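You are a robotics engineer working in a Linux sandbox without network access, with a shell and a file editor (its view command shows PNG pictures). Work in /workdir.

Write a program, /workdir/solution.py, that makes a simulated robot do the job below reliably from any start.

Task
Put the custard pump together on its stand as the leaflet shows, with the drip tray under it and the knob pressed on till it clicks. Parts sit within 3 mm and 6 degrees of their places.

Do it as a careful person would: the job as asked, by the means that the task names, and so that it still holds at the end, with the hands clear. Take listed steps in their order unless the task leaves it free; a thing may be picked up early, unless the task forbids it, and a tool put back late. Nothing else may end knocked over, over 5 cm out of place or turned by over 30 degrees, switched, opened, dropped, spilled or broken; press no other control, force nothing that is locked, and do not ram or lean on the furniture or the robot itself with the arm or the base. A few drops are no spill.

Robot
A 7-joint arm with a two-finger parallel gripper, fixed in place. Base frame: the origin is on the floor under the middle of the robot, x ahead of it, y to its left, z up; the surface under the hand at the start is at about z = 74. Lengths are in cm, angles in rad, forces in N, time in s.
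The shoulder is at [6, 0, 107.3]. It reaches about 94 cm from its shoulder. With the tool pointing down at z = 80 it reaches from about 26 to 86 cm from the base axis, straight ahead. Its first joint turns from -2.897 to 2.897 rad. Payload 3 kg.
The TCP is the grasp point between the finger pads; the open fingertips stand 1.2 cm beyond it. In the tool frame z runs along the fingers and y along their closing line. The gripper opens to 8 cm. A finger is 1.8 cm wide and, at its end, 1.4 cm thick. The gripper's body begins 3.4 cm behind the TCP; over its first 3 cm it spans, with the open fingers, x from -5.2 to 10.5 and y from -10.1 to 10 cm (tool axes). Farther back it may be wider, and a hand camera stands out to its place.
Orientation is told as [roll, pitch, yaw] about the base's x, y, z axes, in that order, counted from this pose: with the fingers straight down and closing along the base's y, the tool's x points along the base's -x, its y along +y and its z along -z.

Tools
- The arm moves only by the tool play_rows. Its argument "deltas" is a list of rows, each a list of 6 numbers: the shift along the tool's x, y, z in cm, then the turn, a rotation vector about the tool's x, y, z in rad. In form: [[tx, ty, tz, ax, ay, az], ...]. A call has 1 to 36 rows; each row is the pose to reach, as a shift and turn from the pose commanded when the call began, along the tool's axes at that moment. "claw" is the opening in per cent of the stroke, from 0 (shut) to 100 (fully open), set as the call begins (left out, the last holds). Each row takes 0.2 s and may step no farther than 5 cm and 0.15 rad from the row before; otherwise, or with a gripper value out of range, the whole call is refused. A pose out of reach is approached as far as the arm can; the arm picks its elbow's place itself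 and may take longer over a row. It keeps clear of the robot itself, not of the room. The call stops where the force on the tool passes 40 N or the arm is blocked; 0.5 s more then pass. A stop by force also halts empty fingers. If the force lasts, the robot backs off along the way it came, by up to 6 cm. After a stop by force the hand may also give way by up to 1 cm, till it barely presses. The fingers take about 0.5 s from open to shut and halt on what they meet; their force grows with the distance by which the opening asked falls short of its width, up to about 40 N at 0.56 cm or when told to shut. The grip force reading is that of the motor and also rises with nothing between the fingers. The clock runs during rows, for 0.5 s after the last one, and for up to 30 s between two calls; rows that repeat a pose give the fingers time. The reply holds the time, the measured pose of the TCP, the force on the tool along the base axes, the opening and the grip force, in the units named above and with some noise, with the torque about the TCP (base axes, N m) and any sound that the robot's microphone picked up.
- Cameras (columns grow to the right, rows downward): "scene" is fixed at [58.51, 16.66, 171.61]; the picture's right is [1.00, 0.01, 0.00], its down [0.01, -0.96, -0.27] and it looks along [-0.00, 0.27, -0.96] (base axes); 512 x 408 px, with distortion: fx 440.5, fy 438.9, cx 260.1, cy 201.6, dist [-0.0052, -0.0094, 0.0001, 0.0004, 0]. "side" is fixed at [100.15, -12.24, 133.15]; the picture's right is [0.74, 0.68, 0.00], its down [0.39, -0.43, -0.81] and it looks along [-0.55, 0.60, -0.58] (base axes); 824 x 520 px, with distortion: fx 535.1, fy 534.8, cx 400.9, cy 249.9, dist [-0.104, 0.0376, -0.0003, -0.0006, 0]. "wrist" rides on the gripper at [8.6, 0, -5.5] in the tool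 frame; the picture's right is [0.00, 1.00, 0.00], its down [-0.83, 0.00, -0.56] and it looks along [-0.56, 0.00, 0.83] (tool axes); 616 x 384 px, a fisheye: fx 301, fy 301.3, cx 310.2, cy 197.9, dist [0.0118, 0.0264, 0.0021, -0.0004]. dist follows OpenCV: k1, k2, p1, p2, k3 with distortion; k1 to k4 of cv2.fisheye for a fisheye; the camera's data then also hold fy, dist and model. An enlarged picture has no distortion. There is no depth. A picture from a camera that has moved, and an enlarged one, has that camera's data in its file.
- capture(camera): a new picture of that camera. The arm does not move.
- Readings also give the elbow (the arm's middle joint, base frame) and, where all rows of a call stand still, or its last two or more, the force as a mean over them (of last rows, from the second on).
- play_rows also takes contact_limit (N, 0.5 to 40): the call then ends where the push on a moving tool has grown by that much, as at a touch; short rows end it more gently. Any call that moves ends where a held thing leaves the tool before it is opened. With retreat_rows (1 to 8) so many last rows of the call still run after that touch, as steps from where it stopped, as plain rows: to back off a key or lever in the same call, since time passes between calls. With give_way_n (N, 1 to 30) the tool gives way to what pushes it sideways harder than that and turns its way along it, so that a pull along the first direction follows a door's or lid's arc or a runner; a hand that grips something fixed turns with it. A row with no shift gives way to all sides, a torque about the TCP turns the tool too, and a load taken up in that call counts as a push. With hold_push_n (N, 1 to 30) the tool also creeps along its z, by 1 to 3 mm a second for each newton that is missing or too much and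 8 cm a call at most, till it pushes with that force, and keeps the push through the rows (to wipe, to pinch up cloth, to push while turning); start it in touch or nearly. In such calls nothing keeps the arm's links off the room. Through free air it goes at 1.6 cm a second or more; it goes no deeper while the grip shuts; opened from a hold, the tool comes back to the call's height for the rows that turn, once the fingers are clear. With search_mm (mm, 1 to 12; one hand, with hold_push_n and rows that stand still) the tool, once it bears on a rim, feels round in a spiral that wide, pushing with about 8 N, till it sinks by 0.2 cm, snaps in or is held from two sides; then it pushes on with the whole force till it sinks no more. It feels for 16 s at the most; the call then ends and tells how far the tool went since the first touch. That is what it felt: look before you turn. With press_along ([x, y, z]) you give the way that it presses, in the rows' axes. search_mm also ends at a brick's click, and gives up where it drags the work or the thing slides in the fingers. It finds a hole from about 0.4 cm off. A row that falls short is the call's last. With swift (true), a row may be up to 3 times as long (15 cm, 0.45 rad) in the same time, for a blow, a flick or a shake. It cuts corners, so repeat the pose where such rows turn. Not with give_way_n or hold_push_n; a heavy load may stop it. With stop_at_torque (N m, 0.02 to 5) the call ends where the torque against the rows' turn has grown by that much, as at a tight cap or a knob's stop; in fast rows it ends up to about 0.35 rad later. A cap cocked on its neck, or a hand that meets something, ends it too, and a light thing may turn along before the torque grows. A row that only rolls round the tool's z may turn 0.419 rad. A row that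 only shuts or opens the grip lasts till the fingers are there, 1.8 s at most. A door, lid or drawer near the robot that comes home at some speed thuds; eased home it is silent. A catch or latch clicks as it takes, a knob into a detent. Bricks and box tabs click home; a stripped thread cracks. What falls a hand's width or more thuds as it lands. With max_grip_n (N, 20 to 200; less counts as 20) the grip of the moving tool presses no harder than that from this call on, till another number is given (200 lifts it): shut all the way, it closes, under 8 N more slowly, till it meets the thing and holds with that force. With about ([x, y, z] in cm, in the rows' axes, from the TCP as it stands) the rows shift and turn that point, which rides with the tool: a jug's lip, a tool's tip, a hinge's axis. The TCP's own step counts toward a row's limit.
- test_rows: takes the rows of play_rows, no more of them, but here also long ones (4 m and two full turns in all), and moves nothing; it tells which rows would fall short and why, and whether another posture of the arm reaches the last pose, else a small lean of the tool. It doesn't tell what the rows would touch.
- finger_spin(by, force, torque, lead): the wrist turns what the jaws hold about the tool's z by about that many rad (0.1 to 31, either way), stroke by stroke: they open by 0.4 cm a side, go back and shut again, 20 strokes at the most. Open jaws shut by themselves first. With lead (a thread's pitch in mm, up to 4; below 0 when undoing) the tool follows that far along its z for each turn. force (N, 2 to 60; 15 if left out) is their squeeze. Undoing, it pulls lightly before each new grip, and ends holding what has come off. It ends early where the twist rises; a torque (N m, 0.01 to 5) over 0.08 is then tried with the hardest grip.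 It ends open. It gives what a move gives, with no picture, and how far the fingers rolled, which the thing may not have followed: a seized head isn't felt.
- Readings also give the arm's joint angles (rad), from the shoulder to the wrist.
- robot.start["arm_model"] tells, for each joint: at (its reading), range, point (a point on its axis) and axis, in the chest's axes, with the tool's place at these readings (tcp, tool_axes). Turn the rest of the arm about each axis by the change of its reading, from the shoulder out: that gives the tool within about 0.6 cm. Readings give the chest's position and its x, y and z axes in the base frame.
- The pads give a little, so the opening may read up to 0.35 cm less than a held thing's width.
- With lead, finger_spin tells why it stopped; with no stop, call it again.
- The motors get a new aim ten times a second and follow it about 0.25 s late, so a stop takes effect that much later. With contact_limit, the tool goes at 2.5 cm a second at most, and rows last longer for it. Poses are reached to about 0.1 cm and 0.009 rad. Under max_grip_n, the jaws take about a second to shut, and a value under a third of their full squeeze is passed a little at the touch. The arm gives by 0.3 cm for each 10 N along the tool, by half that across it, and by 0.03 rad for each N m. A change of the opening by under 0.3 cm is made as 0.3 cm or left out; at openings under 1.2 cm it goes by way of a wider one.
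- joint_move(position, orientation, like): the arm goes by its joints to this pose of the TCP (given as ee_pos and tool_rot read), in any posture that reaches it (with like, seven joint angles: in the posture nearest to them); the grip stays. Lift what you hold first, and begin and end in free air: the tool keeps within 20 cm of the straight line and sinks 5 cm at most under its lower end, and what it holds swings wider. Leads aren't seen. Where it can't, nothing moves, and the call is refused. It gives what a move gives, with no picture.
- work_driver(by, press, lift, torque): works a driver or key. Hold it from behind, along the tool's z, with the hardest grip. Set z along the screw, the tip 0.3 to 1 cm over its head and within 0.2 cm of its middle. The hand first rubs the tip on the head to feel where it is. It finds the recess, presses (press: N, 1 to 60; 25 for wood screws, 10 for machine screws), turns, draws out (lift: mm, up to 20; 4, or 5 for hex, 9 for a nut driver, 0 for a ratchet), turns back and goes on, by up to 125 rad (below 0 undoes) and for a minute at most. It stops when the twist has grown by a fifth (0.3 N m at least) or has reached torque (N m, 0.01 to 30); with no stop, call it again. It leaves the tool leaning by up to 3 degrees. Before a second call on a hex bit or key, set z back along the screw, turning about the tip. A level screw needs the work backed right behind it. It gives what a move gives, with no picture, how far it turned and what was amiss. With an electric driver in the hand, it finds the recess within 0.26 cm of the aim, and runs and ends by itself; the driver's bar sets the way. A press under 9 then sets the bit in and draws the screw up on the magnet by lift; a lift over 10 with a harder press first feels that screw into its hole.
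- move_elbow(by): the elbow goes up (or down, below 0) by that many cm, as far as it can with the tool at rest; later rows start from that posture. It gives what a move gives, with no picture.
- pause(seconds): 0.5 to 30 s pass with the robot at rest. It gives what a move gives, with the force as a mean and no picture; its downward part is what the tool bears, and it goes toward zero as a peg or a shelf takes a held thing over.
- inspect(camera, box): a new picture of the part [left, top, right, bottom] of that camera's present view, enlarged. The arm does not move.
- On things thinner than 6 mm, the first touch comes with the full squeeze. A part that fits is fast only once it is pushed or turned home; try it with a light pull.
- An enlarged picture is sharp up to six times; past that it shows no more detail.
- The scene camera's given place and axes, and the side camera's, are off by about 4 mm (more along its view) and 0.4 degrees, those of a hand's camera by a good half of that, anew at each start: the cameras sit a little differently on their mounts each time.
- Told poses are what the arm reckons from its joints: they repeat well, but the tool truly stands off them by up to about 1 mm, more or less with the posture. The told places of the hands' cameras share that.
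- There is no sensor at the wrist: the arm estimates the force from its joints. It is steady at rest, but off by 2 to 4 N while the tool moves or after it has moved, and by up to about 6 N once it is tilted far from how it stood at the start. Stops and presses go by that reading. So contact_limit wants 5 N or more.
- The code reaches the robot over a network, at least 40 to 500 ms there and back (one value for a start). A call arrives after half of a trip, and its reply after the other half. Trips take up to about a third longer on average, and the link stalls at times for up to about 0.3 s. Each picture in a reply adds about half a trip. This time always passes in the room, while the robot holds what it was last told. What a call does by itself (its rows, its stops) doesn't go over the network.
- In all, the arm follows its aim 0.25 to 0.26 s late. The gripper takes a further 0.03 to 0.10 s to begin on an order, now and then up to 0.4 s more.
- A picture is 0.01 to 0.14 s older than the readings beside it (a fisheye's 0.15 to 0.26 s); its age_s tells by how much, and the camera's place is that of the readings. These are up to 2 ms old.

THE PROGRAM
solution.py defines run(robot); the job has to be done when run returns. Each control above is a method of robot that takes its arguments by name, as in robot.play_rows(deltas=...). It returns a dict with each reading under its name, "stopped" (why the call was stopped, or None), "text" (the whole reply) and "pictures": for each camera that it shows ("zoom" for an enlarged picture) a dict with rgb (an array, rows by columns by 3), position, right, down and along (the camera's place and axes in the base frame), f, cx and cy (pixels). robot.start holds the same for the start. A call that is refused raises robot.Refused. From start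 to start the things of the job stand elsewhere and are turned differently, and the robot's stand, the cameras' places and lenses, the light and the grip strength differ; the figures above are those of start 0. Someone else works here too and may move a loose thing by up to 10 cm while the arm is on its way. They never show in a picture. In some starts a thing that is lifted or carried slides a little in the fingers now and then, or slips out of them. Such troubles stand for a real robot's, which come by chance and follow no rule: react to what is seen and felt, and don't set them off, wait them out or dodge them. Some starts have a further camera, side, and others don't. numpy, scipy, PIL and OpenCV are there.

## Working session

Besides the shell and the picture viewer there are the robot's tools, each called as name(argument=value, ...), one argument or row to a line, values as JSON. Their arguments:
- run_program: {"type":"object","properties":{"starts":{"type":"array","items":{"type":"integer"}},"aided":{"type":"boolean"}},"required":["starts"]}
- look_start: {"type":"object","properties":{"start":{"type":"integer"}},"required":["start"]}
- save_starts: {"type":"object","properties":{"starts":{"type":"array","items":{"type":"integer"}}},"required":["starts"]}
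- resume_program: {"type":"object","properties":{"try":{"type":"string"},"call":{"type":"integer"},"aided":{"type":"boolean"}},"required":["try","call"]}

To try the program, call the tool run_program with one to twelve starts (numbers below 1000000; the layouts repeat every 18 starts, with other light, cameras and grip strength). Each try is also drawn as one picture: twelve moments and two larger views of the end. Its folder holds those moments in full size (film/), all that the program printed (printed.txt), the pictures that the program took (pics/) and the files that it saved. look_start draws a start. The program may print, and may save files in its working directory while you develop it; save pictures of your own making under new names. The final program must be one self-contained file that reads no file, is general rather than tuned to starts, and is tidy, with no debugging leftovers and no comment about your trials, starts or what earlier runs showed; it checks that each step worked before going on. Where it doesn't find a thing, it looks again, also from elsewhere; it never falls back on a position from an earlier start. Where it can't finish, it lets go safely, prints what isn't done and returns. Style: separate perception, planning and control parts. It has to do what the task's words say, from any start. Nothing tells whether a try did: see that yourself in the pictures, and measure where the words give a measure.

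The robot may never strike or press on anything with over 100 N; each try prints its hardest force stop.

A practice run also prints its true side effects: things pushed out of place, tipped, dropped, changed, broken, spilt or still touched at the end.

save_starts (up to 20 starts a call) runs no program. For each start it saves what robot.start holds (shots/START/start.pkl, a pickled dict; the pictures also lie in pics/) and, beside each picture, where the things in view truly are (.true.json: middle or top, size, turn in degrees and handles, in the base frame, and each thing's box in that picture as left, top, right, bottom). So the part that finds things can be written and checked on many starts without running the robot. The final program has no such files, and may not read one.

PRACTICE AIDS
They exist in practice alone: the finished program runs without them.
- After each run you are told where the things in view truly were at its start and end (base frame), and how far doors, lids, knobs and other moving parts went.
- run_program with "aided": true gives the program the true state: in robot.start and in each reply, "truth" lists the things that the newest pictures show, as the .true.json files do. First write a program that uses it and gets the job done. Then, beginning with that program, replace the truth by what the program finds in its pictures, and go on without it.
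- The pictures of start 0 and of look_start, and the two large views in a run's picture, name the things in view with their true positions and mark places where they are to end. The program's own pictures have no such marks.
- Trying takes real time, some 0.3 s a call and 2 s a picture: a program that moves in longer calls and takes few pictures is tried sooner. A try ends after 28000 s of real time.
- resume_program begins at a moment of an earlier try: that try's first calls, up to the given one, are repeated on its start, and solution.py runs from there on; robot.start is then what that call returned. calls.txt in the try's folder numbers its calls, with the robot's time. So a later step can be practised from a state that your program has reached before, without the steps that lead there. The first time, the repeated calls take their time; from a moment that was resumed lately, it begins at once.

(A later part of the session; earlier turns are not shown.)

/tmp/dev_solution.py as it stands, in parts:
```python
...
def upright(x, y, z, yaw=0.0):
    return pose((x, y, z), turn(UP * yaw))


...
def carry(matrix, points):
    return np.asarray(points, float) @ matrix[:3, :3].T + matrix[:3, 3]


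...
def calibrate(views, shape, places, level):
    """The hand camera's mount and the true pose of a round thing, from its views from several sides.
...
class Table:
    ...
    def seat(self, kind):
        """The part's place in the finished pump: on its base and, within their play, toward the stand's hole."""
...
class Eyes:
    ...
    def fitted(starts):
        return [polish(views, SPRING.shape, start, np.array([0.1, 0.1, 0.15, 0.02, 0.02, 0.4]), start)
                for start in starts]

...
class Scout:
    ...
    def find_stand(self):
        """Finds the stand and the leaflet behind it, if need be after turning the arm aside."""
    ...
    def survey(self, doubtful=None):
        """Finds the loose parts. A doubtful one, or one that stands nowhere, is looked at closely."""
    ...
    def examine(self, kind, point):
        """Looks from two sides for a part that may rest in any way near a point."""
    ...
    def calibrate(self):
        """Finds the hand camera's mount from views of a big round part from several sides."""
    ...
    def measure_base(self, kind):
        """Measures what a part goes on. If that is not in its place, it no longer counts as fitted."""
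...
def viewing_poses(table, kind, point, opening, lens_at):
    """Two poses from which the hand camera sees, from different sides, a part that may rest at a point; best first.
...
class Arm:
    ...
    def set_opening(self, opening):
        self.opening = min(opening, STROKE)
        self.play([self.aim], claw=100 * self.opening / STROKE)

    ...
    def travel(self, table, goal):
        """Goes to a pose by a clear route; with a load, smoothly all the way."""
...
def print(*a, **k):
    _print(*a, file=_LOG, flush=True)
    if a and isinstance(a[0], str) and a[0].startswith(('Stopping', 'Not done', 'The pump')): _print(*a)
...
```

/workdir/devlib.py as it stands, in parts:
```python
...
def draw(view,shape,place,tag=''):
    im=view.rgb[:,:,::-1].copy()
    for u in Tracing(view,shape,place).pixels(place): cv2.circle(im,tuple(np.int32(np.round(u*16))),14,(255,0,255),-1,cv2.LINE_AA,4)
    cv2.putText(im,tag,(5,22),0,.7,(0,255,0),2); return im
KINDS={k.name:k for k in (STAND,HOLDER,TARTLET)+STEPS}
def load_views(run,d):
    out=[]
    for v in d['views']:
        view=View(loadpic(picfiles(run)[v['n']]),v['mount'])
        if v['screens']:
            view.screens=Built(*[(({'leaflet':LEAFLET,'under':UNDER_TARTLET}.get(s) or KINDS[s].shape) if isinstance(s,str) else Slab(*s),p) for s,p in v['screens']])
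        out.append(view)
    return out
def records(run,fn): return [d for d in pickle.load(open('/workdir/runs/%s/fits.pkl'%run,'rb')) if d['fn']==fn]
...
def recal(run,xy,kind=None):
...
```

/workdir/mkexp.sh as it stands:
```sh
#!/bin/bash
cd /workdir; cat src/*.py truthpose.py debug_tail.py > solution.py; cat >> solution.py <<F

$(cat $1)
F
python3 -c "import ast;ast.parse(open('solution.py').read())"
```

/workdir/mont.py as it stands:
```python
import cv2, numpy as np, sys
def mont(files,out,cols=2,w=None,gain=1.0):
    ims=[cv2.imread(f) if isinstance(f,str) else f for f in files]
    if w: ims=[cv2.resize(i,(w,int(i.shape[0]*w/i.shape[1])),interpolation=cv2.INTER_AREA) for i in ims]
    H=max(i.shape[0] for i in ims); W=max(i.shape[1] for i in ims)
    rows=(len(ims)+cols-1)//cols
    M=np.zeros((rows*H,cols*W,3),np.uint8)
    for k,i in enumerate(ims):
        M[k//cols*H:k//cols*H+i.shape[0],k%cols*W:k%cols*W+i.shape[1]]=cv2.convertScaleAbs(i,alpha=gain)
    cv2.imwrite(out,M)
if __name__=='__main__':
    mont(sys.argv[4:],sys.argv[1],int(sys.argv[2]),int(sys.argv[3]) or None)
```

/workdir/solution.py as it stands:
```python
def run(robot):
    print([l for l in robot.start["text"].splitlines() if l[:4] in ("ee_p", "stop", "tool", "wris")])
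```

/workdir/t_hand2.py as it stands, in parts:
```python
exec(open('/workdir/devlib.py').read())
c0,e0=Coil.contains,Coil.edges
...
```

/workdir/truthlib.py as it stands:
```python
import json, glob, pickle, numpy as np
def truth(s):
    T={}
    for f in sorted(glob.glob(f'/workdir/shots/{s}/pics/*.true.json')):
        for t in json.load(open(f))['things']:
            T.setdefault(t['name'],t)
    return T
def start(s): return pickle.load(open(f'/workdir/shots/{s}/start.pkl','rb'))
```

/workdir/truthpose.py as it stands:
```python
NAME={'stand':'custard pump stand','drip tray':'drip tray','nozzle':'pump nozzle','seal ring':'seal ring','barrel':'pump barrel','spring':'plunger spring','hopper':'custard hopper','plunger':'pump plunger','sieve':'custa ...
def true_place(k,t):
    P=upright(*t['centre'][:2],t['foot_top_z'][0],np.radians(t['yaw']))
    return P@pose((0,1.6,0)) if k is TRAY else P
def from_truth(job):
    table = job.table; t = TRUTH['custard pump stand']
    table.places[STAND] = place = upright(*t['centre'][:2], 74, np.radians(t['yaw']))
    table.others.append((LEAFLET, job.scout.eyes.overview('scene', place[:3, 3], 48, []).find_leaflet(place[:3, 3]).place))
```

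resume_program(
  try="067_start119",
  call=334,
  aided=true,
)

```text
start 119: the program ran to its end; ended at 641 s after 0 calls; force stops 0; side effects: cp sieve is still touched; picture: runs/074_start119/film.png
truly, at the start (base frame, cm): custard pump stand middle [53.4, 35.1, 77.8], turned -49.0 degrees; drip tray middle [42.7, 22.3, 74.9], turned -170.0 degrees; pump nozzle middle [74.5, 21.8, 76.4], turned -16.0 degrees; seal ring middle [51.9, 5.4, 74.4], turned 144.0 degrees; pump barrel middle [56.6, 9.7, 76.6], turned 7.0 degrees; plunger spring middle [62.5, 14.6, 75.3], turned 110.0 degrees; custard hopper middle [43.3, 45.7, 77.6], turned -43.0 degrees; pump plunger middle [71.3, 26.3, 80.1], turned -35.0 degrees; custard sieve middle [36.3, 61.7, 75.0], turned -101.0 degrees; hopper lid middle [24.2, 41.5, 75.3], turned -153.0 degrees; plunger knob middle [64.6, 5.5, 75.3], turned -139.0 degrees; pump parts holder middle [69.0, 27.9, 75.1], turned -35.0 degrees
truly, at the end (base frame, cm): custard pump stand middle [53.4, 35.1, 77.8], turned -49.0 degrees; drip tray middle [50.7, 32.9, 76.4], turned -49.0 degrees; pump nozzle middle [43.5, 25.8, 75.2], turned -10.0 degrees; seal ring middle [52.2, 33.8, 82.0], turned 160.0 degrees; pump barrel middle [52.0, 33.8, 85.0], turned 21.0 degrees; plunger spring middle [52.1, 33.8, 82.9], turned 125.0 degrees; custard hopper middle [52.0, 33.9, 89.8], turned -56.0 degrees; pump plunger middle [52.0, 33.8, 89.8], turned -30.0 degrees; custard sieve middle [52.0, 33.8, 94.1], turned -130.0 degrees; hopper lid middle [24.2, 41.5, 75.3], turned -153.0 degrees; plunger knob middle [64.6, 5.5, 75.3], turned -139.0 degrees; pump parts holder middle [69.0, 27.9, 75.1], turned -35.0 degrees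; custard pump leaflet middle [74.6, 51.7, 87.3], turned -33.0 degrees
['ee_pos: [51.94, 33.82, 95.41]', 'tool_rot: [0.0, 0.003, 0.52]', 'wrist_force: [0.3, 0.4, -0.8]', 'wrist_torque: [-0.08, 0.14, 0.09]']
```

resume_program(
  try="067_start119",
  call=344,
  aided=true,
)

```text
start 119: the program ran to its end; ended at 658 s after 0 calls; force stops 0; side effects: none; picture: runs/075_start119/film.png
truly, at the start (base frame, cm): custard pump stand middle [53.4, 35.1, 77.8], turned -49.0 degrees; drip tray middle [42.7, 22.3, 74.9], turned -170.0 degrees; pump nozzle middle [74.5, 21.8, 76.4], turned -16.0 degrees; seal ring middle [51.9, 5.4, 74.4], turned 144.0 degrees; pump barrel middle [56.6, 9.7, 76.6], turned 7.0 degrees; plunger spring middle [62.5, 14.6, 75.3], turned 110.0 degrees; custard hopper middle [43.3, 45.7, 77.6], turned -43.0 degrees; pump plunger middle [71.3, 26.3, 80.1], turned -35.0 degrees; custard sieve middle [36.3, 61.7, 75.0], turned -101.0 degrees; hopper lid middle [24.2, 41.5, 75.3], turned -153.0 degrees; plunger knob middle [64.6, 5.5, 75.3], turned -139.0 degrees; pump parts holder middle [69.0, 27.9, 75.1], turned -35.0 degrees
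truly, at the end (base frame, cm): custard pump stand middle [53.4, 35.1, 77.8], turned -49.0 degrees; drip tray middle [50.7, 32.9, 76.4], turned -49.0 degrees; pump nozzle middle [43.5, 25.8, 75.2], turned -10.0 degrees; seal ring middle [52.2, 33.8, 82.0], turned 160.0 degrees; pump barrel middle [52.0, 33.8, 85.0], turned 21.0 degrees; custard hopper middle [52.0, 33.9, 89.8], turned -56.0 degrees; pump plunger middle [52.0, 33.8, 89.8], turned -30.0 degrees; custard sieve middle [52.0, 33.8, 91.9], turned -129.0 degrees; hopper lid middle [29.2, 37.8, 75.3], turned -152.0 degrees; plunger knob middle [64.6, 5.5, 75.3], turned -139.0 degrees
['ee_pos: [24.19, 41.55, 76.58]', 'tool_rot: [-0.003, 0.003, 1.048]', 'wrist_force: [-0.3, -0.7, 0.7]', 'wrist_torque: [-0.14, 0.09, 0.15]']
```

```bash
cd /workdir && cat src/d_view.py src/f_find.py; sed -n 50,157p src/g_table.py
```

```text
# ======================================================================================
# Perception: pictures and fitting shapes to their edges
# ======================================================================================

class View:
    """A picture with its camera.

    `mount` corrects the told camera pose, in the camera's axes; `screens` is a shape that hides what is behind it;
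    `heed`, if set, tells for each pixel how far edges next to it count.
    """

    def __init__(self, picture, mount=None):
        self.rgb = np.ascontiguousarray(picture["rgb"][..., :3])
        self.size = np.array(self.rgb.shape[1::-1])
        self.gain = float(np.clip(130 / (np.percentile(self.rgb[::8, ::8], 70) + 1), 1, 3))
        axes = np.column_stack([picture[name] for name in ("right", "down", "along")])
        self.told = pose(picture["position"], Rotation.from_matrix(axes).as_matrix())
        self.camera = self.told if mount is None else self.told @ mount
        self.focal = np.array([picture["f"], picture.get("fy", picture["f"])])
        self.middle = np.array([picture["cx"], picture["cy"]])
        self.lens = picture.get("model")
        self.dist = picture.get("dist")
        self.screens = self.heed = None
        self._slopes = {}

    @property
    def eye(self):
        return self.camera[:3, 3]

    def pixels(self, local):
        """Pixels of points given in the camera's axes."""
        flat = local[..., :2] / np.maximum(local[..., 2:], 1e-3)
        squared = np.sum(flat ** 2, axis=-1, keepdims=True)
        if self.lens == "fisheye":
            angle = np.arctan(np.sqrt(squared))
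            bent = angle * (1 + sum(k * angle ** (2 * n + 2) for n, k in enumerate(self.dist)))
            flat = flat * bent / np.maximum(np.sqrt(squared), 1e-9)
        elif self.lens:
            k1, k2, p1, p2, k3 = self.dist
            squared = np.minimum(squared, 1.5)
            skew = np.array([p2, p1])
            flat = (flat * (1 + squared * (k1 + squared * (k2 + squared * k3)) + 2 * (flat @ skew)[..., None])
                    + skew * squared)
        return flat * self.focal + self.middle

    def project(self, points):
        return self.pixels(carry(inverse(self.camera), points))

    def shows(self, pixels, margin=2):
        return np.all((pixels >= margin) & (pixels <= self.size - 1 - margin), axis=-1)

    def scale(self, point):
        """Pixels per cm at a point."""
        return self.focal[0] / max(carry(inverse(self.camera), point)[2], 1.0)

    def softened(self, blur):
        """The picture blurred and, where it is dim, brightened."""
        return cv2.GaussianBlur(np.float32(self.rgb) * self.gain, (0, 0), blur)

    def slopes(self, blur):
        """The colour gradient's second moments (xx, xy, yy) at each pixel."""
        blur = max(0.8, round(blur * 2) / 2)
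        if blur not in self._slopes:
            soft = self.softened(blur)
            across = cv2.Sobel(soft, -1, 1, 0, scale=blur * 2.5 / 8)
            down = cv2.Sobel(soft, -1, 0, 1, scale=blur * 2.5 / 8)
            self._slopes[blur] = np.dstack([(across * across).mean(axis=2), (across * down).mean(axis=2),
                                            (down * down).mean(axis=2)])
            if self.heed is not None:
                self._slopes[blur] *= np.minimum(4 * cv2.GaussianBlur(self.heed, (0, 0), blur + 2), 1)[..., None] ** 2
        return self._slopes[blur]


def sample(image, pixels):
    """Image values at fractional pixels, given as a 2-D array of pairs."""
    pixels = np.float32(pixels)
    return cv2.remap(image, pixels[..., 0], pixels[..., 1], cv2.INTER_LINEAR, borderMode=cv2.BORDER_REPLICATE)


def hidden(points, eye, shape, depth=14.0):
    """Which points the shape hides from the eye."""
    steps = np.concatenate([np.arange(0.06, 1.0, 0.05), np.arange(1.0, depth, 0.12)])
    return shape.contains(points[:, None] + unit(eye - points)[:, None] * steps[:, None]).any(axis=1)


class Tracing:
    """The edges of a shape that one view shows, at a supposed pose; `share` is their part of those that face it."""

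    def __init__(self, view, shape, place, count=260):
        self.view = view
        eye = carry(inverse(place), view.eye)
        finest = 2.0 / view.scale(place[:3, 3])
        spacing = max(len(skeleton(shape)) * 0.35 / count, finest)
        for _ in range(2):
            points, directions = shape.edges(eye, spacing)
            facing = ~hidden(points, eye, shape)
            shown = facing & view.shows(view.project(carry(place, points)), 4)
            if view.screens is not None and shown.any():
                shown[shown] = ~hidden(carry(place, points[shown]), view.eye, view.screens, 25.0)
            self.points, self.directions = points[shown], directions[shown]
            self.share = shown.sum() / max(facing.sum(), 1)
            if len(self.points) > 0.6 * count or spacing < 1.3 * finest:
                break
            spacing = max(spacing * max(len(self.points) / count, 0.15), finest)

    def pixels(self, place):
        return self.view.project(carry(place, self.points))

    def normals(self, place):
        along = unit(self.view.project(carry(place, self.points + 0.01 * self.directions)) - self.pixels(place))
        return along[:, ::-1] * [1, -1]

    def agreement(self, place, others, blur):
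        """For each of the other poses, the mean sign of a matching edge under the traced points."""
        if not len(self.points):
            return np.zeros(len(others))
        across, down = np.float32(self.normals(place)).T
        to_camera = inverse(self.view.camera) @ others
        local = self.points @ to_camera[:, :3, :3].transpose(0, 2, 1) + to_camera[:, None, :3, 3]
        xx, xy, yy = np.moveaxis(sample(self.view.slopes(blur), self.view.pixels(local)), -1, 0)
        strength = np.sqrt(xx + yy + 1e-6)
        aligned = (xx * across ** 2 + 2 * xy * across * down + yy * down ** 2) / strength ** 2
        return np.mean((aligned ** 4 - 0.27) * strength / (strength + 12), axis=1)

    def nearest_edges(self, place, reach):
        """Pixels, normals and weights of the best edge within reach of each traced point."""
        pixels, normals = self.pixels(place), self.normals(place)
        steps = np.arange(-np.ceil(reach) - 2, np.ceil(reach) + 2.1, 0.5)
        lines = pixels[:, None] + steps[:, None] * normals[:, None]
        soft = self.view.softened(0.7)
        beside = normals[:, None, ::-1] * [1, -1]
        colours = np.mean([sample(soft, lines + side * beside) for side in (-2, -1, 0, 1, 2)], axis=0)
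        slope = np.sqrt(np.mean((colours[:, 4:] - colours[:, :-4]) ** 2, axis=2))
        before, here, after = slope[:, :-2], slope[:, 1:-1], slope[:, 2:]
        steps = steps[3:-3]
        merit = np.where((here >= before) & (here > after), np.sqrt(here), 0) * np.exp(-(steps / reach) ** 2)
        best = (np.arange(len(pixels)), merit.argmax(axis=1))
        curve = np.minimum(before[best] - 2 * here[best] + after[best], -1e-6)
        offset = steps[best[1]] + np.clip(0.25 * (before[best] - after[best]) / curve, -0.5, 0.5)
        strength = np.where(merit[best] > 0, np.maximum(here[best] - 1.5, 0), 0)
        return pixels + offset[:, None] * normals, normals, strength / (strength + 6)


# ======================================================================================
# Perception: finding things anywhere on the table
# ======================================================================================

def ramp(values, low, high):
    return np.clip((values - low) / (high - low), 0, 1)


def colour_maps(rgb, grey):
    """For each pixel, how far it is of each colour, given the table's grey."""
    red, green, blue = np.moveaxis((np.float32(rgb) + 6) / (np.float32(grey) + 6), -1, 0)
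    light = (red + green + blue) / 3
    redder, warmer, bluer = (red - green) / (red + green), (green - blue) / (green + blue), (blue - red) / (blue + red)
    plain = ramp(np.maximum(np.abs(redder), np.abs(warmer)), 0.17, 0.09)
    return {"blue": ramp(bluer, 0.05, 0.14) * ramp(warmer, 0.0, -0.04),
            "red": ramp(redder, 0.22, 0.36) * ramp(warmer - redder, 0.05, -0.1),
            "green": ramp(redder, -0.08, -0.2) * ramp(warmer, 0.04, 0.12),
            "yellow": (ramp(warmer, 0.1, 0.25) * ramp(redder, 0.21, 0.15) * ramp(redder, -0.08, -0.02)
                       * ramp(red - blue, 0.13, 0.25)),
            "brown": (ramp(warmer, 0.05, 0.15) * ramp(redder, 0.09, 0.16) * ramp(redder, 0.42, 0.34)
                      * ramp(light, 1.15, 0.95)),
            "white": ramp(light, 1.12, 1.35) * plain,
            "dark": ramp(light, 0.68, 0.42) * ramp(np.maximum(np.abs(red - green), np.abs(green - blue)), 0.2, 0.12),
            "steel": ramp(np.abs(light - 0.95), 0.15, 0.4) * plain,
            "": np.zeros_like(light)}


class Overview:
    """One view of the table, laid out as a map round a centre."""

    CELL = 0.2

    def __init__(self, view, centre, radius, grey=None):
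        self.view, self.open = view, np.ones(view.rgb.shape[:2], np.float32)
        steps = np.arange(-radius, radius, self.CELL)
        self.grid = np.dstack([*np.meshgrid(steps, steps), np.zeros((len(steps), len(steps)))]) + centre
        self.grey = self._table_grey() if grey is None else grey
        self.colours = colour_maps(view.rgb, self.grey)

    def _table_grey(self):
        view, points = self.view, self.grid[::4, ::4].reshape(-1, 3)
        points = points[view.shows(view.project(points))]
        if view.screens is not None and len(points):
            points = points[~hidden(points + 0.1 * UP, view.eye, view.screens, 25.0)]
        colours = sample(view.rgb, view.project(points)[None])[0] if len(points) else view.rgb[0]
        spread = np.ptp(np.float32(colours), axis=1) / (colours.max(axis=1) + 1.0)
        return np.median(colours[spread <= np.median(spread)], axis=0)

    def cover(self, shape, place):
        """Leaves the outline of a known thing out of later searches."""
        local = carry(inverse(self.view.camera) @ place, skeleton(shape))
        if np.sum(local[:, 2] > 1) > 2:
            cv2.fillConvexPoly(self.open, cv2.convexHull(np.int32(self.view.pixels(local[local[:, 2] > 1]))), 0)

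    def blank(self, balls):
        """Wipes out what the robot covers."""
        for ball, layer in itertools.product(balls, (self.open, *self.colours.values())):
            centre = np.int32(self.view.project(ball[:3])).tolist()
            cv2.circle(layer, centre, int(ball[3] * self.view.scale(ball[:3])) + 1, 0, -1)

    def _disc(self, inner, outer):
        steps = np.arange(-np.ceil(outer / self.CELL), np.ceil(outer / self.CELL) + 1) * self.CELL
        across, along = np.meshgrid(steps, steps)
        radius = np.hypot(across, along)
        band = ramp(radius, inner - self.CELL, inner) * ramp(radius, outer + self.CELL / 2, outer - self.CELL / 2)
        return np.float32(band / band.sum()), np.arctan2(along, across)

    def likeness(self, look):
        """For each cell, how far the colours and edges there are those of `look`."""
        pixels = self.view.project(self.grid + look.height * UP)
        shown = sample(self.open, pixels) * self.view.shows(pixels)
        colour = sample(self.colours[look.colour], pixels) * shown
        beyond = look.outer * (1.65 if look.turns > 8 else 1.0) + 0.7
        score = (cv2.filter2D(colour, -1, self._disc(look.inner, look.outer)[0])
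                 - cv2.filter2D(colour, -1, self._disc(beyond, beyond + 0.9)[0]))
        if look.rim:
            flat = cv2.GaussianBlur(np.float32(sample(self.view.rgb, pixels)), (0, 0), 0.8)
            across, along = cv2.Sobel(flat, -1, 1, 0, scale=0.25), cv2.Sobel(flat, -1, 0, 1, scale=0.25)
            energy = (across ** 2 + along ** 2).mean(axis=2) + 60
            band, angle = self._disc(look.rim - 0.1, look.rim + 0.15)
            roundness = sum(cv2.filter2D(moment.mean(axis=2) / energy * shown, -1, band * wave(2 * angle))
                            for moment, wave in ((across ** 2 - along ** 2, np.cos), (2 * across * along, np.sin)))
            score += 0.8 * roundness * (ramp(score, 0.0, 0.25) if look.colour else 1)
        return score * self.view.shows(pixels)

    def _peaks(self, score, least, apart):
        """The score's peaks as (score, point), highest first."""
        size = 2 * int(apart / self.CELL) + 1
        peaks = (score > least) & (score >= cv2.dilate(score, np.ones((size, size), np.uint8)))
        return sorted(zip(score[peaks], self.grid[peaks]), key=lambda peak: -peak[0])

    def strays(self, kind, solids, earlier=None):
        """Patches that have the kind's colour and size, however it lies, as (likeness, point).

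        What an earlier view showed too counts for less, and so does what shows on top of the known solids.
        """
        patch = self.colours[kind.rest.colour] * (0.35 + 0.65 * self.open)
        if earlier is not None:
            change = np.abs(self.view.softened(1.0) / (earlier.softened(1.0) + 8) - 0.95).max(axis=2)
            patch = patch * ramp(cv2.dilate(change, np.ones((3, 3), np.uint8)), 0.12, 0.3)
        radius, rise = min(kind.look.outer + 0.3, 4.5), min(kind.look.outer, 2.0) * UP
        pixels = self.view.project(self.grid + rise)
        patch = sample(patch, pixels) * self.view.shows(pixels)
        score = (cv2.filter2D(patch, -1, self._disc(0, radius)[0])
                 - cv2.filter2D(patch, -1, self._disc(radius + 1.5, radius + 3)[0]))
        leads = []
        for likeness, point in self._peaks(score, 0.08, radius + 1.5):
            ray = point + rise + np.outer(np.arange(30, 0, -0.3), unit(self.view.eye - point))
            leads.append((likeness, next(iter(ray[solids.distance(ray) < 0.15]), point)))
        return leads

    def find(self, kind, count=3):
        """Upright places where the kind may stand, best first, scored by colour and edges."""
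        matches = []
        for likeness, point in self._peaks(self.likeness(kind.look), 0.2, max(kind.look.outer, 1.5))[:count]:
            turns = kind.look.turns if kind.look.turns > 8 else 1
            slack = np.array([1, 1, 0, 0, 0, 0.2 * (turns > 1)])
            match = locate(self.view, kind.shape, spun(upright(*point), turns), 2.6 if turns > 1 else 0.5, slack)
            matches.append(Match(match.place, 0.5 * likeness + match.score))
        return ranked(matches)

    def find_leaflet(self, near):
        """The leaflet that faces the robot's side of the table from behind the point `near`."""
        width, length = LEAFLET_SIZE
        foot, side = np.linspace(-0.48, 0.48, 25) * width, np.linspace(0.03, 0.6, 7) * length
        border = np.r_[np.c_[foot, 0 * foot], np.c_[0 * side - width / 2, side], np.c_[0 * side + width / 2, side]]
        inward = np.r_[np.tile([0, 1], (25, 1)), np.tile([1, 0], (7, 1)), np.tile([-1, 0], (7, 1))]
        face = LEAFLET.members[0][1]
        inside, outside = (carry(face, np.c_[border + sign * inward, np.zeros(len(border))]) for sign in (0.9, -0.9))
        white = cv2.GaussianBlur(self.colours["white"], (0, 0), 0.5 * self.view.scale(near))
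        offsets = np.array([(x, y, 0) for x in np.arange(-24, 24.1, 1.2) for y in np.arange(5, 45, 0.7)])
        best = Match(np.eye(4), -1.0)
        for yaw in heading(near) - np.pi / 2 + np.radians(np.arange(-70, 71, 3)):
            frame = upright(*near, yaw)
            pixels = [self.view.project(carry(frame, offsets[:, None] + points)) for points in (inside, outside)]
            shown = self.view.shows(pixels[0]) & self.view.shows(pixels[1])
            scores = np.mean((sample(white, pixels[0]) - sample(white, pixels[1])) * shown, axis=1)
            if scores.max() > best.score:
                best = Match(frame @ pose(offsets[scores.argmax()]), float(scores.max()))
        refined = polish([self.view], LEAFLET, best.place, np.array([1, 1, 0, 0, 0, 0.05]), best.place)
        return Match(refined.place, best.score)
        return [(kind.shape, place) for kind, place in self.places.items() if kind not in without] + self.others

    def obstacles(self):
        return [*self.solids(), *self.maybe]

    def centre(self):
        return self.places[STAND][:3, 3]

    def loose(self):
        return [kind for kind in STEPS if kind in self.places and kind not in self.fitted]

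    def next_part(self):
        return next(kind for kind in STEPS if kind not in self.fitted)

    def in_tray(self):
        """The loose parts that lie in the tray, each with its place in the tray's axes."""
        others = [kind for kind in self.loose() if kind is not TRAY and TRAY in self.places]
        local = {kind: inverse(self.places[TRAY]) @ self.places[kind] for kind in others}
        return {kind: place for kind, place in local.items() if np.abs(middle_of(kind.shape, place)).max() < 3.9}

    def touches_tray(self, kind):
        points = carry(inverse(self.places[TRAY]) @ self.places[kind], skeleton(kind.shape))
        return TRAY.shape.distance(points).min() < 0.5

    def on_pump(self, kind):
        offset = (self.places[kind] - self.seat(kind))[:3, 3]
        return np.hypot(*offset[:2]) < (8 if kind is TRAY else 3) and offset[2] > -1

    def underneath(self, kind):
        """The point that a part rests on, below its anchor."""
        place = self.places[kind]
        height = place[2, 3] if is_upright(place) else lowest(kind.shape, place)
        return np.r_[carry(place, kind.rest.anchor * UP)[:2], max(height, self.level)]

    def base_of(self, kind):
        """The kind that a part is put on or in."""
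        return next(other for other in (STAND, *STEPS) if other.name == kind.seat.onto)

    def seat(self, kind):
        """The part's place in the finished pump: on its base and, within their play, toward the stand's hole."""
        stand, base = self.places[STAND], self.base_of(kind)
        if kind is TRAY:
            return stand @ pose((HOLE[0], HOLE[1], kind.seat.height))
        hole = carry(stand, HOLE)[:2]
        middle = self.places[base][:2, 3] if base in self.fitted else hole
        return upright(*(middle + np.clip(hole - middle, -0.05, 0.05)), stand[2, 3] + kind.seat.height)

    def mouth(self, kind):
        """The point at which a part meets the one that it goes on."""
        base = self.base_of(kind)
        place = self.places[base] @ pose(HOLE * [1, 1, 0] * (base is STAND))
        height = self.seat(kind)[2, 3] + kind.seat.travel
        return carry(place, UP * (height - place[2, 3]) / place[2, 2])

    def hints(self, kind):
        """Leads to a missing part, as (likeness, point): where it last was, and the pump if that was near."""
        if kind not in self.places:
            return []
        point, seat = self.underneath(kind), self.seat(kind)[:3, 3]
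        rises = (0, kind.seat.travel) if np.hypot(*(point - seat)[:2]) < 7 else ()
        measured = self.on_pump(kind) or not is_upright(self.places[kind])
        return [(0.3 + measured, point)] + [(0.5, seat + rise * UP) for rise in rises]

    def nooks(self):
        """Leads to where a part would not show from afar: the tray under the stand's arm."""
        return [(0.25, carry(self.places[TRAY], 0.35 * UP))] if TRAY in self.fitted else []

    def at_step(self, kind):
        """The table as it will be when this part's turn has come."""
        earlier = list(STEPS[:STEPS.index(kind)])
        seats = {part: self.seat(part) for part in earlier if part not in self.fitted}
        return replace(self, places=self.places | seats, fitted=earlier)

    def with_place(self, kind, place):
        return replace(self, places=self.places | {kind: place})

    def without(self, kind):
        return replace(self, places={other: place for other, place in self.places.items() if other is not kind})

    def doubting(self, kind):
        """The table on which a part may or may not be at its place, and the next one anywhere on its way in."""
        due = self.next_part()
        maybe = [(due.shape, shifted(self.seat(due), rise * UP)) for rise in (0, due.seat.travel + 1)]
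        if kind in self.places:
            maybe.append((kind.shape, self.places[kind]))
        return replace(self.without(kind), maybe=maybe)

    def note_ground(self):
        corners = np.vstack([carry(place, skeleton(shape)) for shape, place in self.solids()])
        feet = np.float32(corners[corners[:, 2] < self.level + 2.6, :2])
        self.ground = cv2.convexHull(feet if self.ground is None else np.vstack([feet, self.ground]))[:, 0]

    def may_hold(self, point):
        """Whether a part could have rolled to a point: near the other things, and not behind the leaflet."""
        across, behind, _ = carry(inverse(self.others[0][1]), point)
        near = self.ground is None or cv2.pointPolygonTest(self.ground, point[:2].tolist(), True) > -14
        return near and (behind < 2 or abs(across) > LEAFLET_SIZE[0] / 2)

    def shift(self, shift):
        self.level += shift[2]
        self.places = {kind: shifted(place, shift) for kind, place in self.places.items()}
        self.others = [(shape, shifted(place, shift)) for shape, place in self.others]

    def move_stand(self, place):
        """The parts on the stand go along with it."""
        motion = place @ inverse(self.places[STAND])
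        for kind in (STAND, *self.fitted, *filter(self.on_pump, self.loose())):
            self.places[kind] = motion @ self.places[kind]
```

```bash
cd /workdir && cat exp_resume100.py; python3 - <<'E'
exec(open('/workdir/devlib.py').read())
m=recal('067_start114',(46.3,25.5)) 
print(repr(np.round(m,5).tolist()))
E
python3 - <<'E'
exec(open('/workdir/devlib.py').read())
import os
for f in sorted(glob.glob('/workdir/runs/*/fits.pkl')):
    run=os.path.basename(os.path.dirname(f))
    try: R=records(run,'fallen')
    except Exception as e: continue
    R=[d for d in R if d['kind'] in KINDS and KINDS[d['kind']].rest.colour in ('steel','white')]
    if R and os.path.isdir('/workdir/runs/%s/pics'%run): print(run,[(d['kind'][:3],round(d['score'],2)) for d in R])
E
```

```text
def _run(robot):
    job = Job(robot); table = job.table; scout = job.scout
    job.arm.set_opening(STROKE)
    scout.find_stand()
    for k in STEPS[:1]:
        table.places[k] = table.seat(k); table.fitted.append(k)
    lost = upright(*job.arm.tool[:2, 3], table.level)
    table.places[NOZZLE] = lost; scout.examined.add(NOZZLE)
    scout.survey(); scout.calibrate()
    scout.find_stand = lambda: None
    job.handled = NOZZLE
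    adv = job.advance
    def advance():
        if RING in table.fitted: raise Impasse('test over')
        adv()
    job.advance = advance
    try: job.assemble()
    except (Impasse, *job.troubles) as reason: print(f"Stopping: {reason}.")
    job.withdraw(); print('The pump', [k.name for k in table.fitted])
[[1.0, 2e-05, -2e-05, -0.00031], [-2e-05, 1.0, -0.00043, 0.11671], [2e-05, 0.00043, 1.0, -0.11912], [0.0, 0.0, 0.0, 1.0]]
033_start25 [('lid', np.float64(0.56))]
033_start33 [('bar', np.float64(0.43))]
033_start34 [('dri', np.float64(0.54))]
033_start36 [('hop', np.float64(0.12)), ('hop', np.float64(0.4)), ('plu', np.float64(0.28)), ('plu', np.float64(0.16)), ('plu', np.float64(0.16)), ('plu', np.float64(0.13)), ('plu', np.float64(0.09)), ('plu', np.float64(0.08)), ('plu', np.float64(0.08)), ('plu', np.float64(0.11)), ('plu', np.float64(0.16)), ('plu', np.float64(0.12))]
034_start45 [('plu', np.float64(0.44)), ('plu', np.float64(0.38))]
034_start47 [('dri', np.float64(0.56))]
034_start48 [('dri', np.float64(0.55))]
035_start49 [('bar', np.float64(0.39))]
035_start55 [('hop', np.float64(0.52))]
035_start56 [('dri', np.float64(0.56))]
035_start57 [('lid', np.float64(0.55))]
035_start59 [('dri', np.float64(0.55))]
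036_start60 [('plu', np.float64(0.1)), ('plu', np.float64(0.39))]
036_start68 [('dri', np.float64(0.57))]
038_start77 [('dri', np.float64(0.55)), ('bar', np.float64(0.37)), ('lid', np.float64(0.55))]
040_start3 [('plu', np.float64(0.37)), ('plu', np.float64(0.39)), ('plu', np.float64(0.39)), ('plu', np.float64(0.36))]
040_start44 [('plu', np.float64(0.43)), ('plu', np.float64(0.43)), ('plu', np.float64(0.38)), ('plu', np.float64(0.36))]
040_start60 [('plu', np.float64(0.43)), ('plu', np.float64(0.43)), ('plu', np.float64(0.43)), ('plu', np.float64(0.44))]
040_start74 [('plu', np.float64(0.39)), ('plu', np.float64(0.37)), ('plu', np.float64(0.37)), ('plu', np.float64(0.45))]
040_start77 [('plu', np.float64(0.37)), ('plu', np.float64(0.1))]
040_start9 [('plu', np.float64(0.4)), ('plu', np.float64(0.4)), ('plu', np.float64(0.39)), ('plu', np.float64(0.39))]
046_start86 [('bar', np.float64(0.07)), ('bar', np.float64(0.29))]
052_start95 [('lid', np.float64(0.5))]
053_start95 [('lid', np.float64(0.51))]
055_start95 [('lid', np.float64(0.44))]
057_start95 [('lid', np.float64(0.46))]
058_start88 [('lid', np.float64(0.35)), ('lid', np.float64(0.47)), ('lid', np.float64(0.45)), ('lid', np.float64(0.55))]
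059_start83 [('lid', np.float64(0.37)), ('lid', np.float64(0.43)), ('lid', np.float64(0.53)), ('lid', np.float64(0.35)), ('lid', np.float64(0.35))]
060_start85 [('lid', np.float64(0.34)), ('lid', np.float64(0.38)), ('lid', np.float64(0.41)), ('lid', np.float64(0.4)), ('lid', np.float64(0.5))]
061_start92 [('lid', np.float64(0.43))]
065_start101 [('dri', np.float64(-0.03)), ('dri', np.float64(0.03)), ('dri', np.float64(-0.01)), ('dri', np.float64(-0.0)), ('dri', np.float64(0.04)), ('dri', np.float64(0.01)), ('dri', np.float64(0.48))]
065_start97 [('dri', np.float64(0.56)), ('dri', np.float64(0.55))]
066_start103 [('dri', np.float64(0.4))]
066_start98 [('dri', np.float64(0.56))]
070_start119 [('bar', np.float64(0.44))]
```

```bash
cd /workdir && cat > exp_mirage.py <<'E'
def _run(robot):
    job = Job(robot); table = job.table; scout = job.scout
    job.arm.set_opening(STROKE)
    scout.find_stand()
    for k in STEPS[:3]:
        table.places[k] = table.seat(k); table.fitted.append(k)
    table.places[BARREL] = upright(64, 10, table.level); scout.examined.add(BARREL)
    scout.survey(); scout.calibrate()
    del table.places[BARREL]
    job.arm.travel(table, viewing_poses(table, RING, table.seat(RING)[:3, 3], STROKE, scout.eyes.hand_lens)[0])
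    scout.measure_base(NOZZLE)
    tray = table.places[TRAY]
    for kind, point in [(BARREL, carry(tray, [0, 0, .35])), (BARREL, carry(tray, [2, 0, 0])), (BARREL, carry(tray, [-2, -2, -1.5])), (BARREL, carry(tray, [0, -5, -1.5])),
                        (PLUNGER, carry(tray, [0, -3, -1.5])), (PLUNGER, carry(tray, [2, 0, 0])), (HOPPER, carry(tray, [0, 0, -1.5])), (LID, carry(tray, [0, 0, 0])),
                        (BARREL, table.places[LID][:3, 3]), (BARREL, table.places[HOPPER][:3, 3]), (HOPPER, table.places[LID][:3, 3]), (LID, table.places[HOPPER][:3, 3] + 5 * UP),
                        (KNOB, carry(tray, [0, 0, .35])), (KNOB, table.places[HOPPER][:3, 3]), (KNOB, table.places[HOLDER][:3, 3]), (KNOB, table.places[SPRING][:3, 3])]:
        print(kind.name, np.round(point, 1), round(scout.examine(kind, point).score, 2))
    print('The pump')
E
./mkexp.sh exp_mirage.py
```

```text
(no output)
```

resume_program(
  try="067_start114",
  call=197,
  aided=true,
)

```text
start 114: the program ran to its end; ended at 1037 s after 163 calls; force stops 0; side effects: cp barrel on the floor; picture: runs/076_start114/film.png
truly, at the start (base frame, cm): custard pump stand middle [59.9, 39.1, 77.8], turned -49.0 degrees; drip tray middle [35.7, 36.1, 74.9], turned 35.0 degrees; pump nozzle middle [44.4, 43.4, 76.4], turned 71.0 degrees; seal ring middle [65.9, 8.2, 74.4], turned 20.0 degrees; pump barrel middle [63.3, 15.4, 76.6], turned 105.0 degrees; plunger spring middle [60.2, 23.9, 75.3], turned 18.0 degrees; custard hopper middle [48.0, 59.8, 77.6], turned 134.0 degrees; pump plunger middle [75.7, 22.8, 80.1], turned -42.0 degrees; custard sieve middle [36.5, 54.3, 75.0], turned 45.0 degrees; hopper lid middle [46.3, 25.5, 75.3], turned -17.0 degrees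; plunger knob middle [79.2, 32.4, 75.3], turned -14.0 degrees
truly, at the end (base frame, cm): custard pump stand middle [59.9, 39.1, 77.8], turned -49.0 degrees; drip tray middle [57.3, 36.7, 76.4], turned -49.0 degrees; pump nozzle middle [58.4, 37.8, 81.4], turned 61.0 degrees; seal ring middle [58.4, 37.8, 82.0], turned -112.0 degrees; pump barrel middle [61.5, 3.8, 1.7], turned -25.0 degrees; plunger spring middle [60.2, 23.9, 75.3], turned 18.0 degrees; custard hopper middle [48.0, 59.8, 77.6], turned 134.0 degrees; pump plunger middle [75.7, 22.8, 80.1], turned -42.0 degrees; custard sieve middle [36.5, 54.3, 75.0], turned 45.0 degrees; hopper lid middle [46.3, 25.5, 75.3], turned -17.0 degrees; plunger knob middle [79.2, 32.4, 75.3], turned -14.0 degrees; pump parts holder middle [73.6, 24.6, 75.1], turned -42.0 degrees; tartlet middle [79.8, 4.1, 75.5], turned -175.0 degrees; narrow tray middle [82.7, 7.1, 74.4], turned -45.0 degrees; tartlet middle [73.8, -1.8, 75.5], turned 135.0 degrees; tartlet middle [85.7, 10.0, 75.5], turned -125.0 degrees
The pump
```

```bash
cd /workdir && cp final_067.py solution.py && cat > t_mir.py <<'E'
exec(open('/workdir/devlib.py').read())
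run='076_start114'; ims=[]
for d in records(run,'fallen'):
    k=KINDS[d['kind']]; print(d['views'][0]['n'],k.name,'%.2f'%d['score'],d['point'])
    if d['score']>0.12:
        for i,v in enumerate(load_views(run,d)):
            f='/tmp/tm_%d_%d.jpg'%(d['views'][0]['n'],i); cv2.imwrite(f,draw(v,k.shape,d['place'],'%s %.2f'%(k.name,d['score']))); ims.append(f)
import subprocess; subprocess.run(['python3','/workdir/mont.py','/tmp/m.jpg','6','260']+ims[:18])
E
python3 t_mir.py; sed -n 186,226p src/b_shapes.py; grep -n "def finger_screens" -A12 src/*.py
```

```text
43 barrel 0.22 [58.32 37.7  75.7 ]
class Built:
    """Several shapes, each at its own pose, that move as one."""

    def __init__(self, *members):
        self.members = [member if isinstance(member, tuple) else (member, np.eye(4)) for member in members]

    def distance(self, points):
        return np.min([shape.distance(carry(inverse(place), points)) for shape, place in self.members], axis=0)

    def contains(self, points):
        return np.any([shape.contains(carry(np.linalg.inv(place), points))
                       for shape, place in self.members], axis=0)

    def edges(self, eye, spacing):
        points, directions = [], []
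        for shape, place in self.members:
            at, along = shape.edges(carry(np.linalg.inv(place), eye), spacing)
            points.append(carry(place, at))
            directions.append(along @ place[:3, :3].T)
        return np.vstack(points), np.vstack(directions)


@cache
def skeleton(shape):
    """Points along a shape's edges and along its outline as seen from the side."""
    return shape.edges(np.array([1e3, 0, 0]), 0.7)[0]


@cache
def bounds(shape):
    """The middle and the half sizes of the box round a shape."""
    low, high = skeleton(shape).min(axis=0), skeleton(shape).max(axis=0)
    return (low + high) / 2, (high - low) / 2 + 0.1


def middle_of(shape, place):
    return carry(place, bounds(shape)[0])


def lowest(shape, place):
    return carry(place, skeleton(shape))[:, 2].min()
src/c_robot.py:76:def finger_screens(opening, tool):
src/c_robot.py-77-    """The fingers as things that hide what is behind them, a little enlarged."""
src/c_robot.py-78-    return [(Slab(*((low - 0.1, high + 0.1) for low, high in box)), tool) for box in finger_boxes(opening)]
src/c_robot.py-79-
src/c_robot.py-80-
src/c_robot.py-81-@cache
src/c_robot.py-82-def hand_balls(opening):
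src/c_robot.py-83-    """Balls that cover the hand, in the tool's axes, grown by the gap that each must keep."""
src/c_robot.py-84-    fingers = np.vstack([packed(*box, 0.1, 0.75) for box in finger_boxes(opening)])
src/c_robot.py-85-    body = np.vstack([packed((-2.1, 2.1), (-10.3, 10.3), (-5.4, -3.4), 1.0, 1.2),
src/c_robot.py-86-                      packed((-3.2, 3.2), (-10.3, 10.3), (-10.5, -4.8), 1.6, 1.7),
src/c_robot.py-87-                      packed((-5.2, -2.5), (-1.7, 1.7), (-8.5, -4.5), 0.7, 1.2),
src/c_robot.py-88-                      packed((7.4, 10.9), (-1.5, 1.5), (-8.0, -4.3), 0.9, 1.2),Traceback (most recent call last):
  File "/workdir/t_mir.py", line 7, in <module>
    f='/tmp/tm_%d_%d.jpg'%(d['views'][0]['n'],i); cv2.imwrite(f,draw(v,k.shape,d['place'],'%s %.2f'%(k.name,d['score']))); ims.append(f)
                                                                               ~^^^^^^^^^
KeyError: 'place'
```

View /tmp/m.jpg

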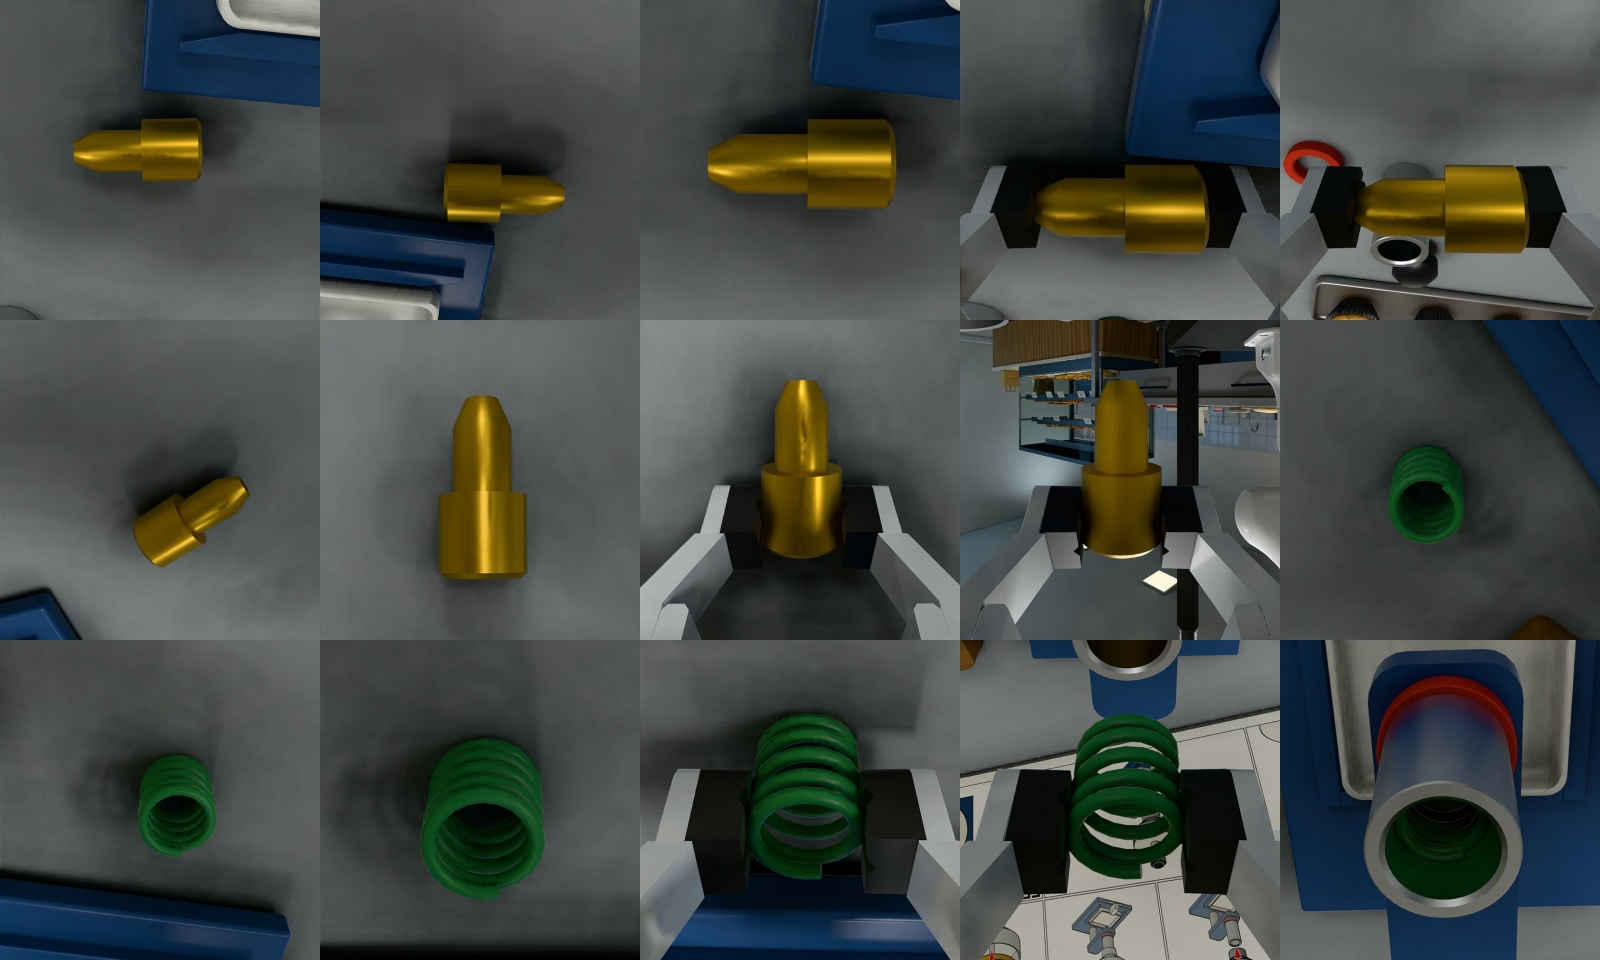

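```bash
cd /workdir && grep -n "fallen" debug_tail.py | head; python3 - <<'E'
exec(open('/workdir/devlib.py').read())
R=records('076_start114','fallen'); print(R[0].keys())
for d in R: print(d['views'][0]['n'],d['kind'],'%.2f'%d['score'],d['point'])
E
```

```text
88:    rec('fallen', views, kind, point=point, level=level, out=m.place, score=m.score)
89:    print('   fallen %s %.2f lead %s %s cpu %.0f' % (kind.name, m.score, point.round(1), off(kind, m.place), dt))
90:    for v in views: shot('%03d_fallen_%s %.2f' % (v.n, kind.name.split()[-1], m.score), v, kind.shape, m.place)
105:wrap_fn('measure_seated', _mse); wrap_fn('measure_resting', _ms); wrap_fn('measure_held', _mh); wrap_fn('measure_fallen', _mf); wrap_fn('measure_rod', _mr)
dict_keys(['fn', 'views', 'kind', 'truth', 'point', 'level', 'out', 'score'])
43 barrel 0.22 [58.32 37.7  75.7 ]
50 barrel 0.23 [59.64 36.19 75.35]
58 barrel 0.15 [55.5  37.89 73.85]
66 barrel 0.14 [54.56 34.41 73.85]
74 plunger 0.14 [56.07 35.73 73.85]
82 plunger 0.11 [59.64 36.19 75.35]
90 hopper 0.02 [58.32 37.7  73.85]
98 lid 0.12 [58.32 37.7  75.35]
107 barrel 0.11 [46.09 25.39 73.97]
115 barrel 0.09 [48.03 59.73 73.97]
123 hopper 0.05 [46.09 25.39 73.97]
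130 lid 0.37 [48.03 59.73 78.97]
135 knob 0.12 [58.32 37.7  75.7 ]
143 knob 0.13 [48.03 59.73 73.97]
150 knob 0.12 [73.52 24.29 73.97]
156 knob 0.08 [59.96 23.7  73.97]
```

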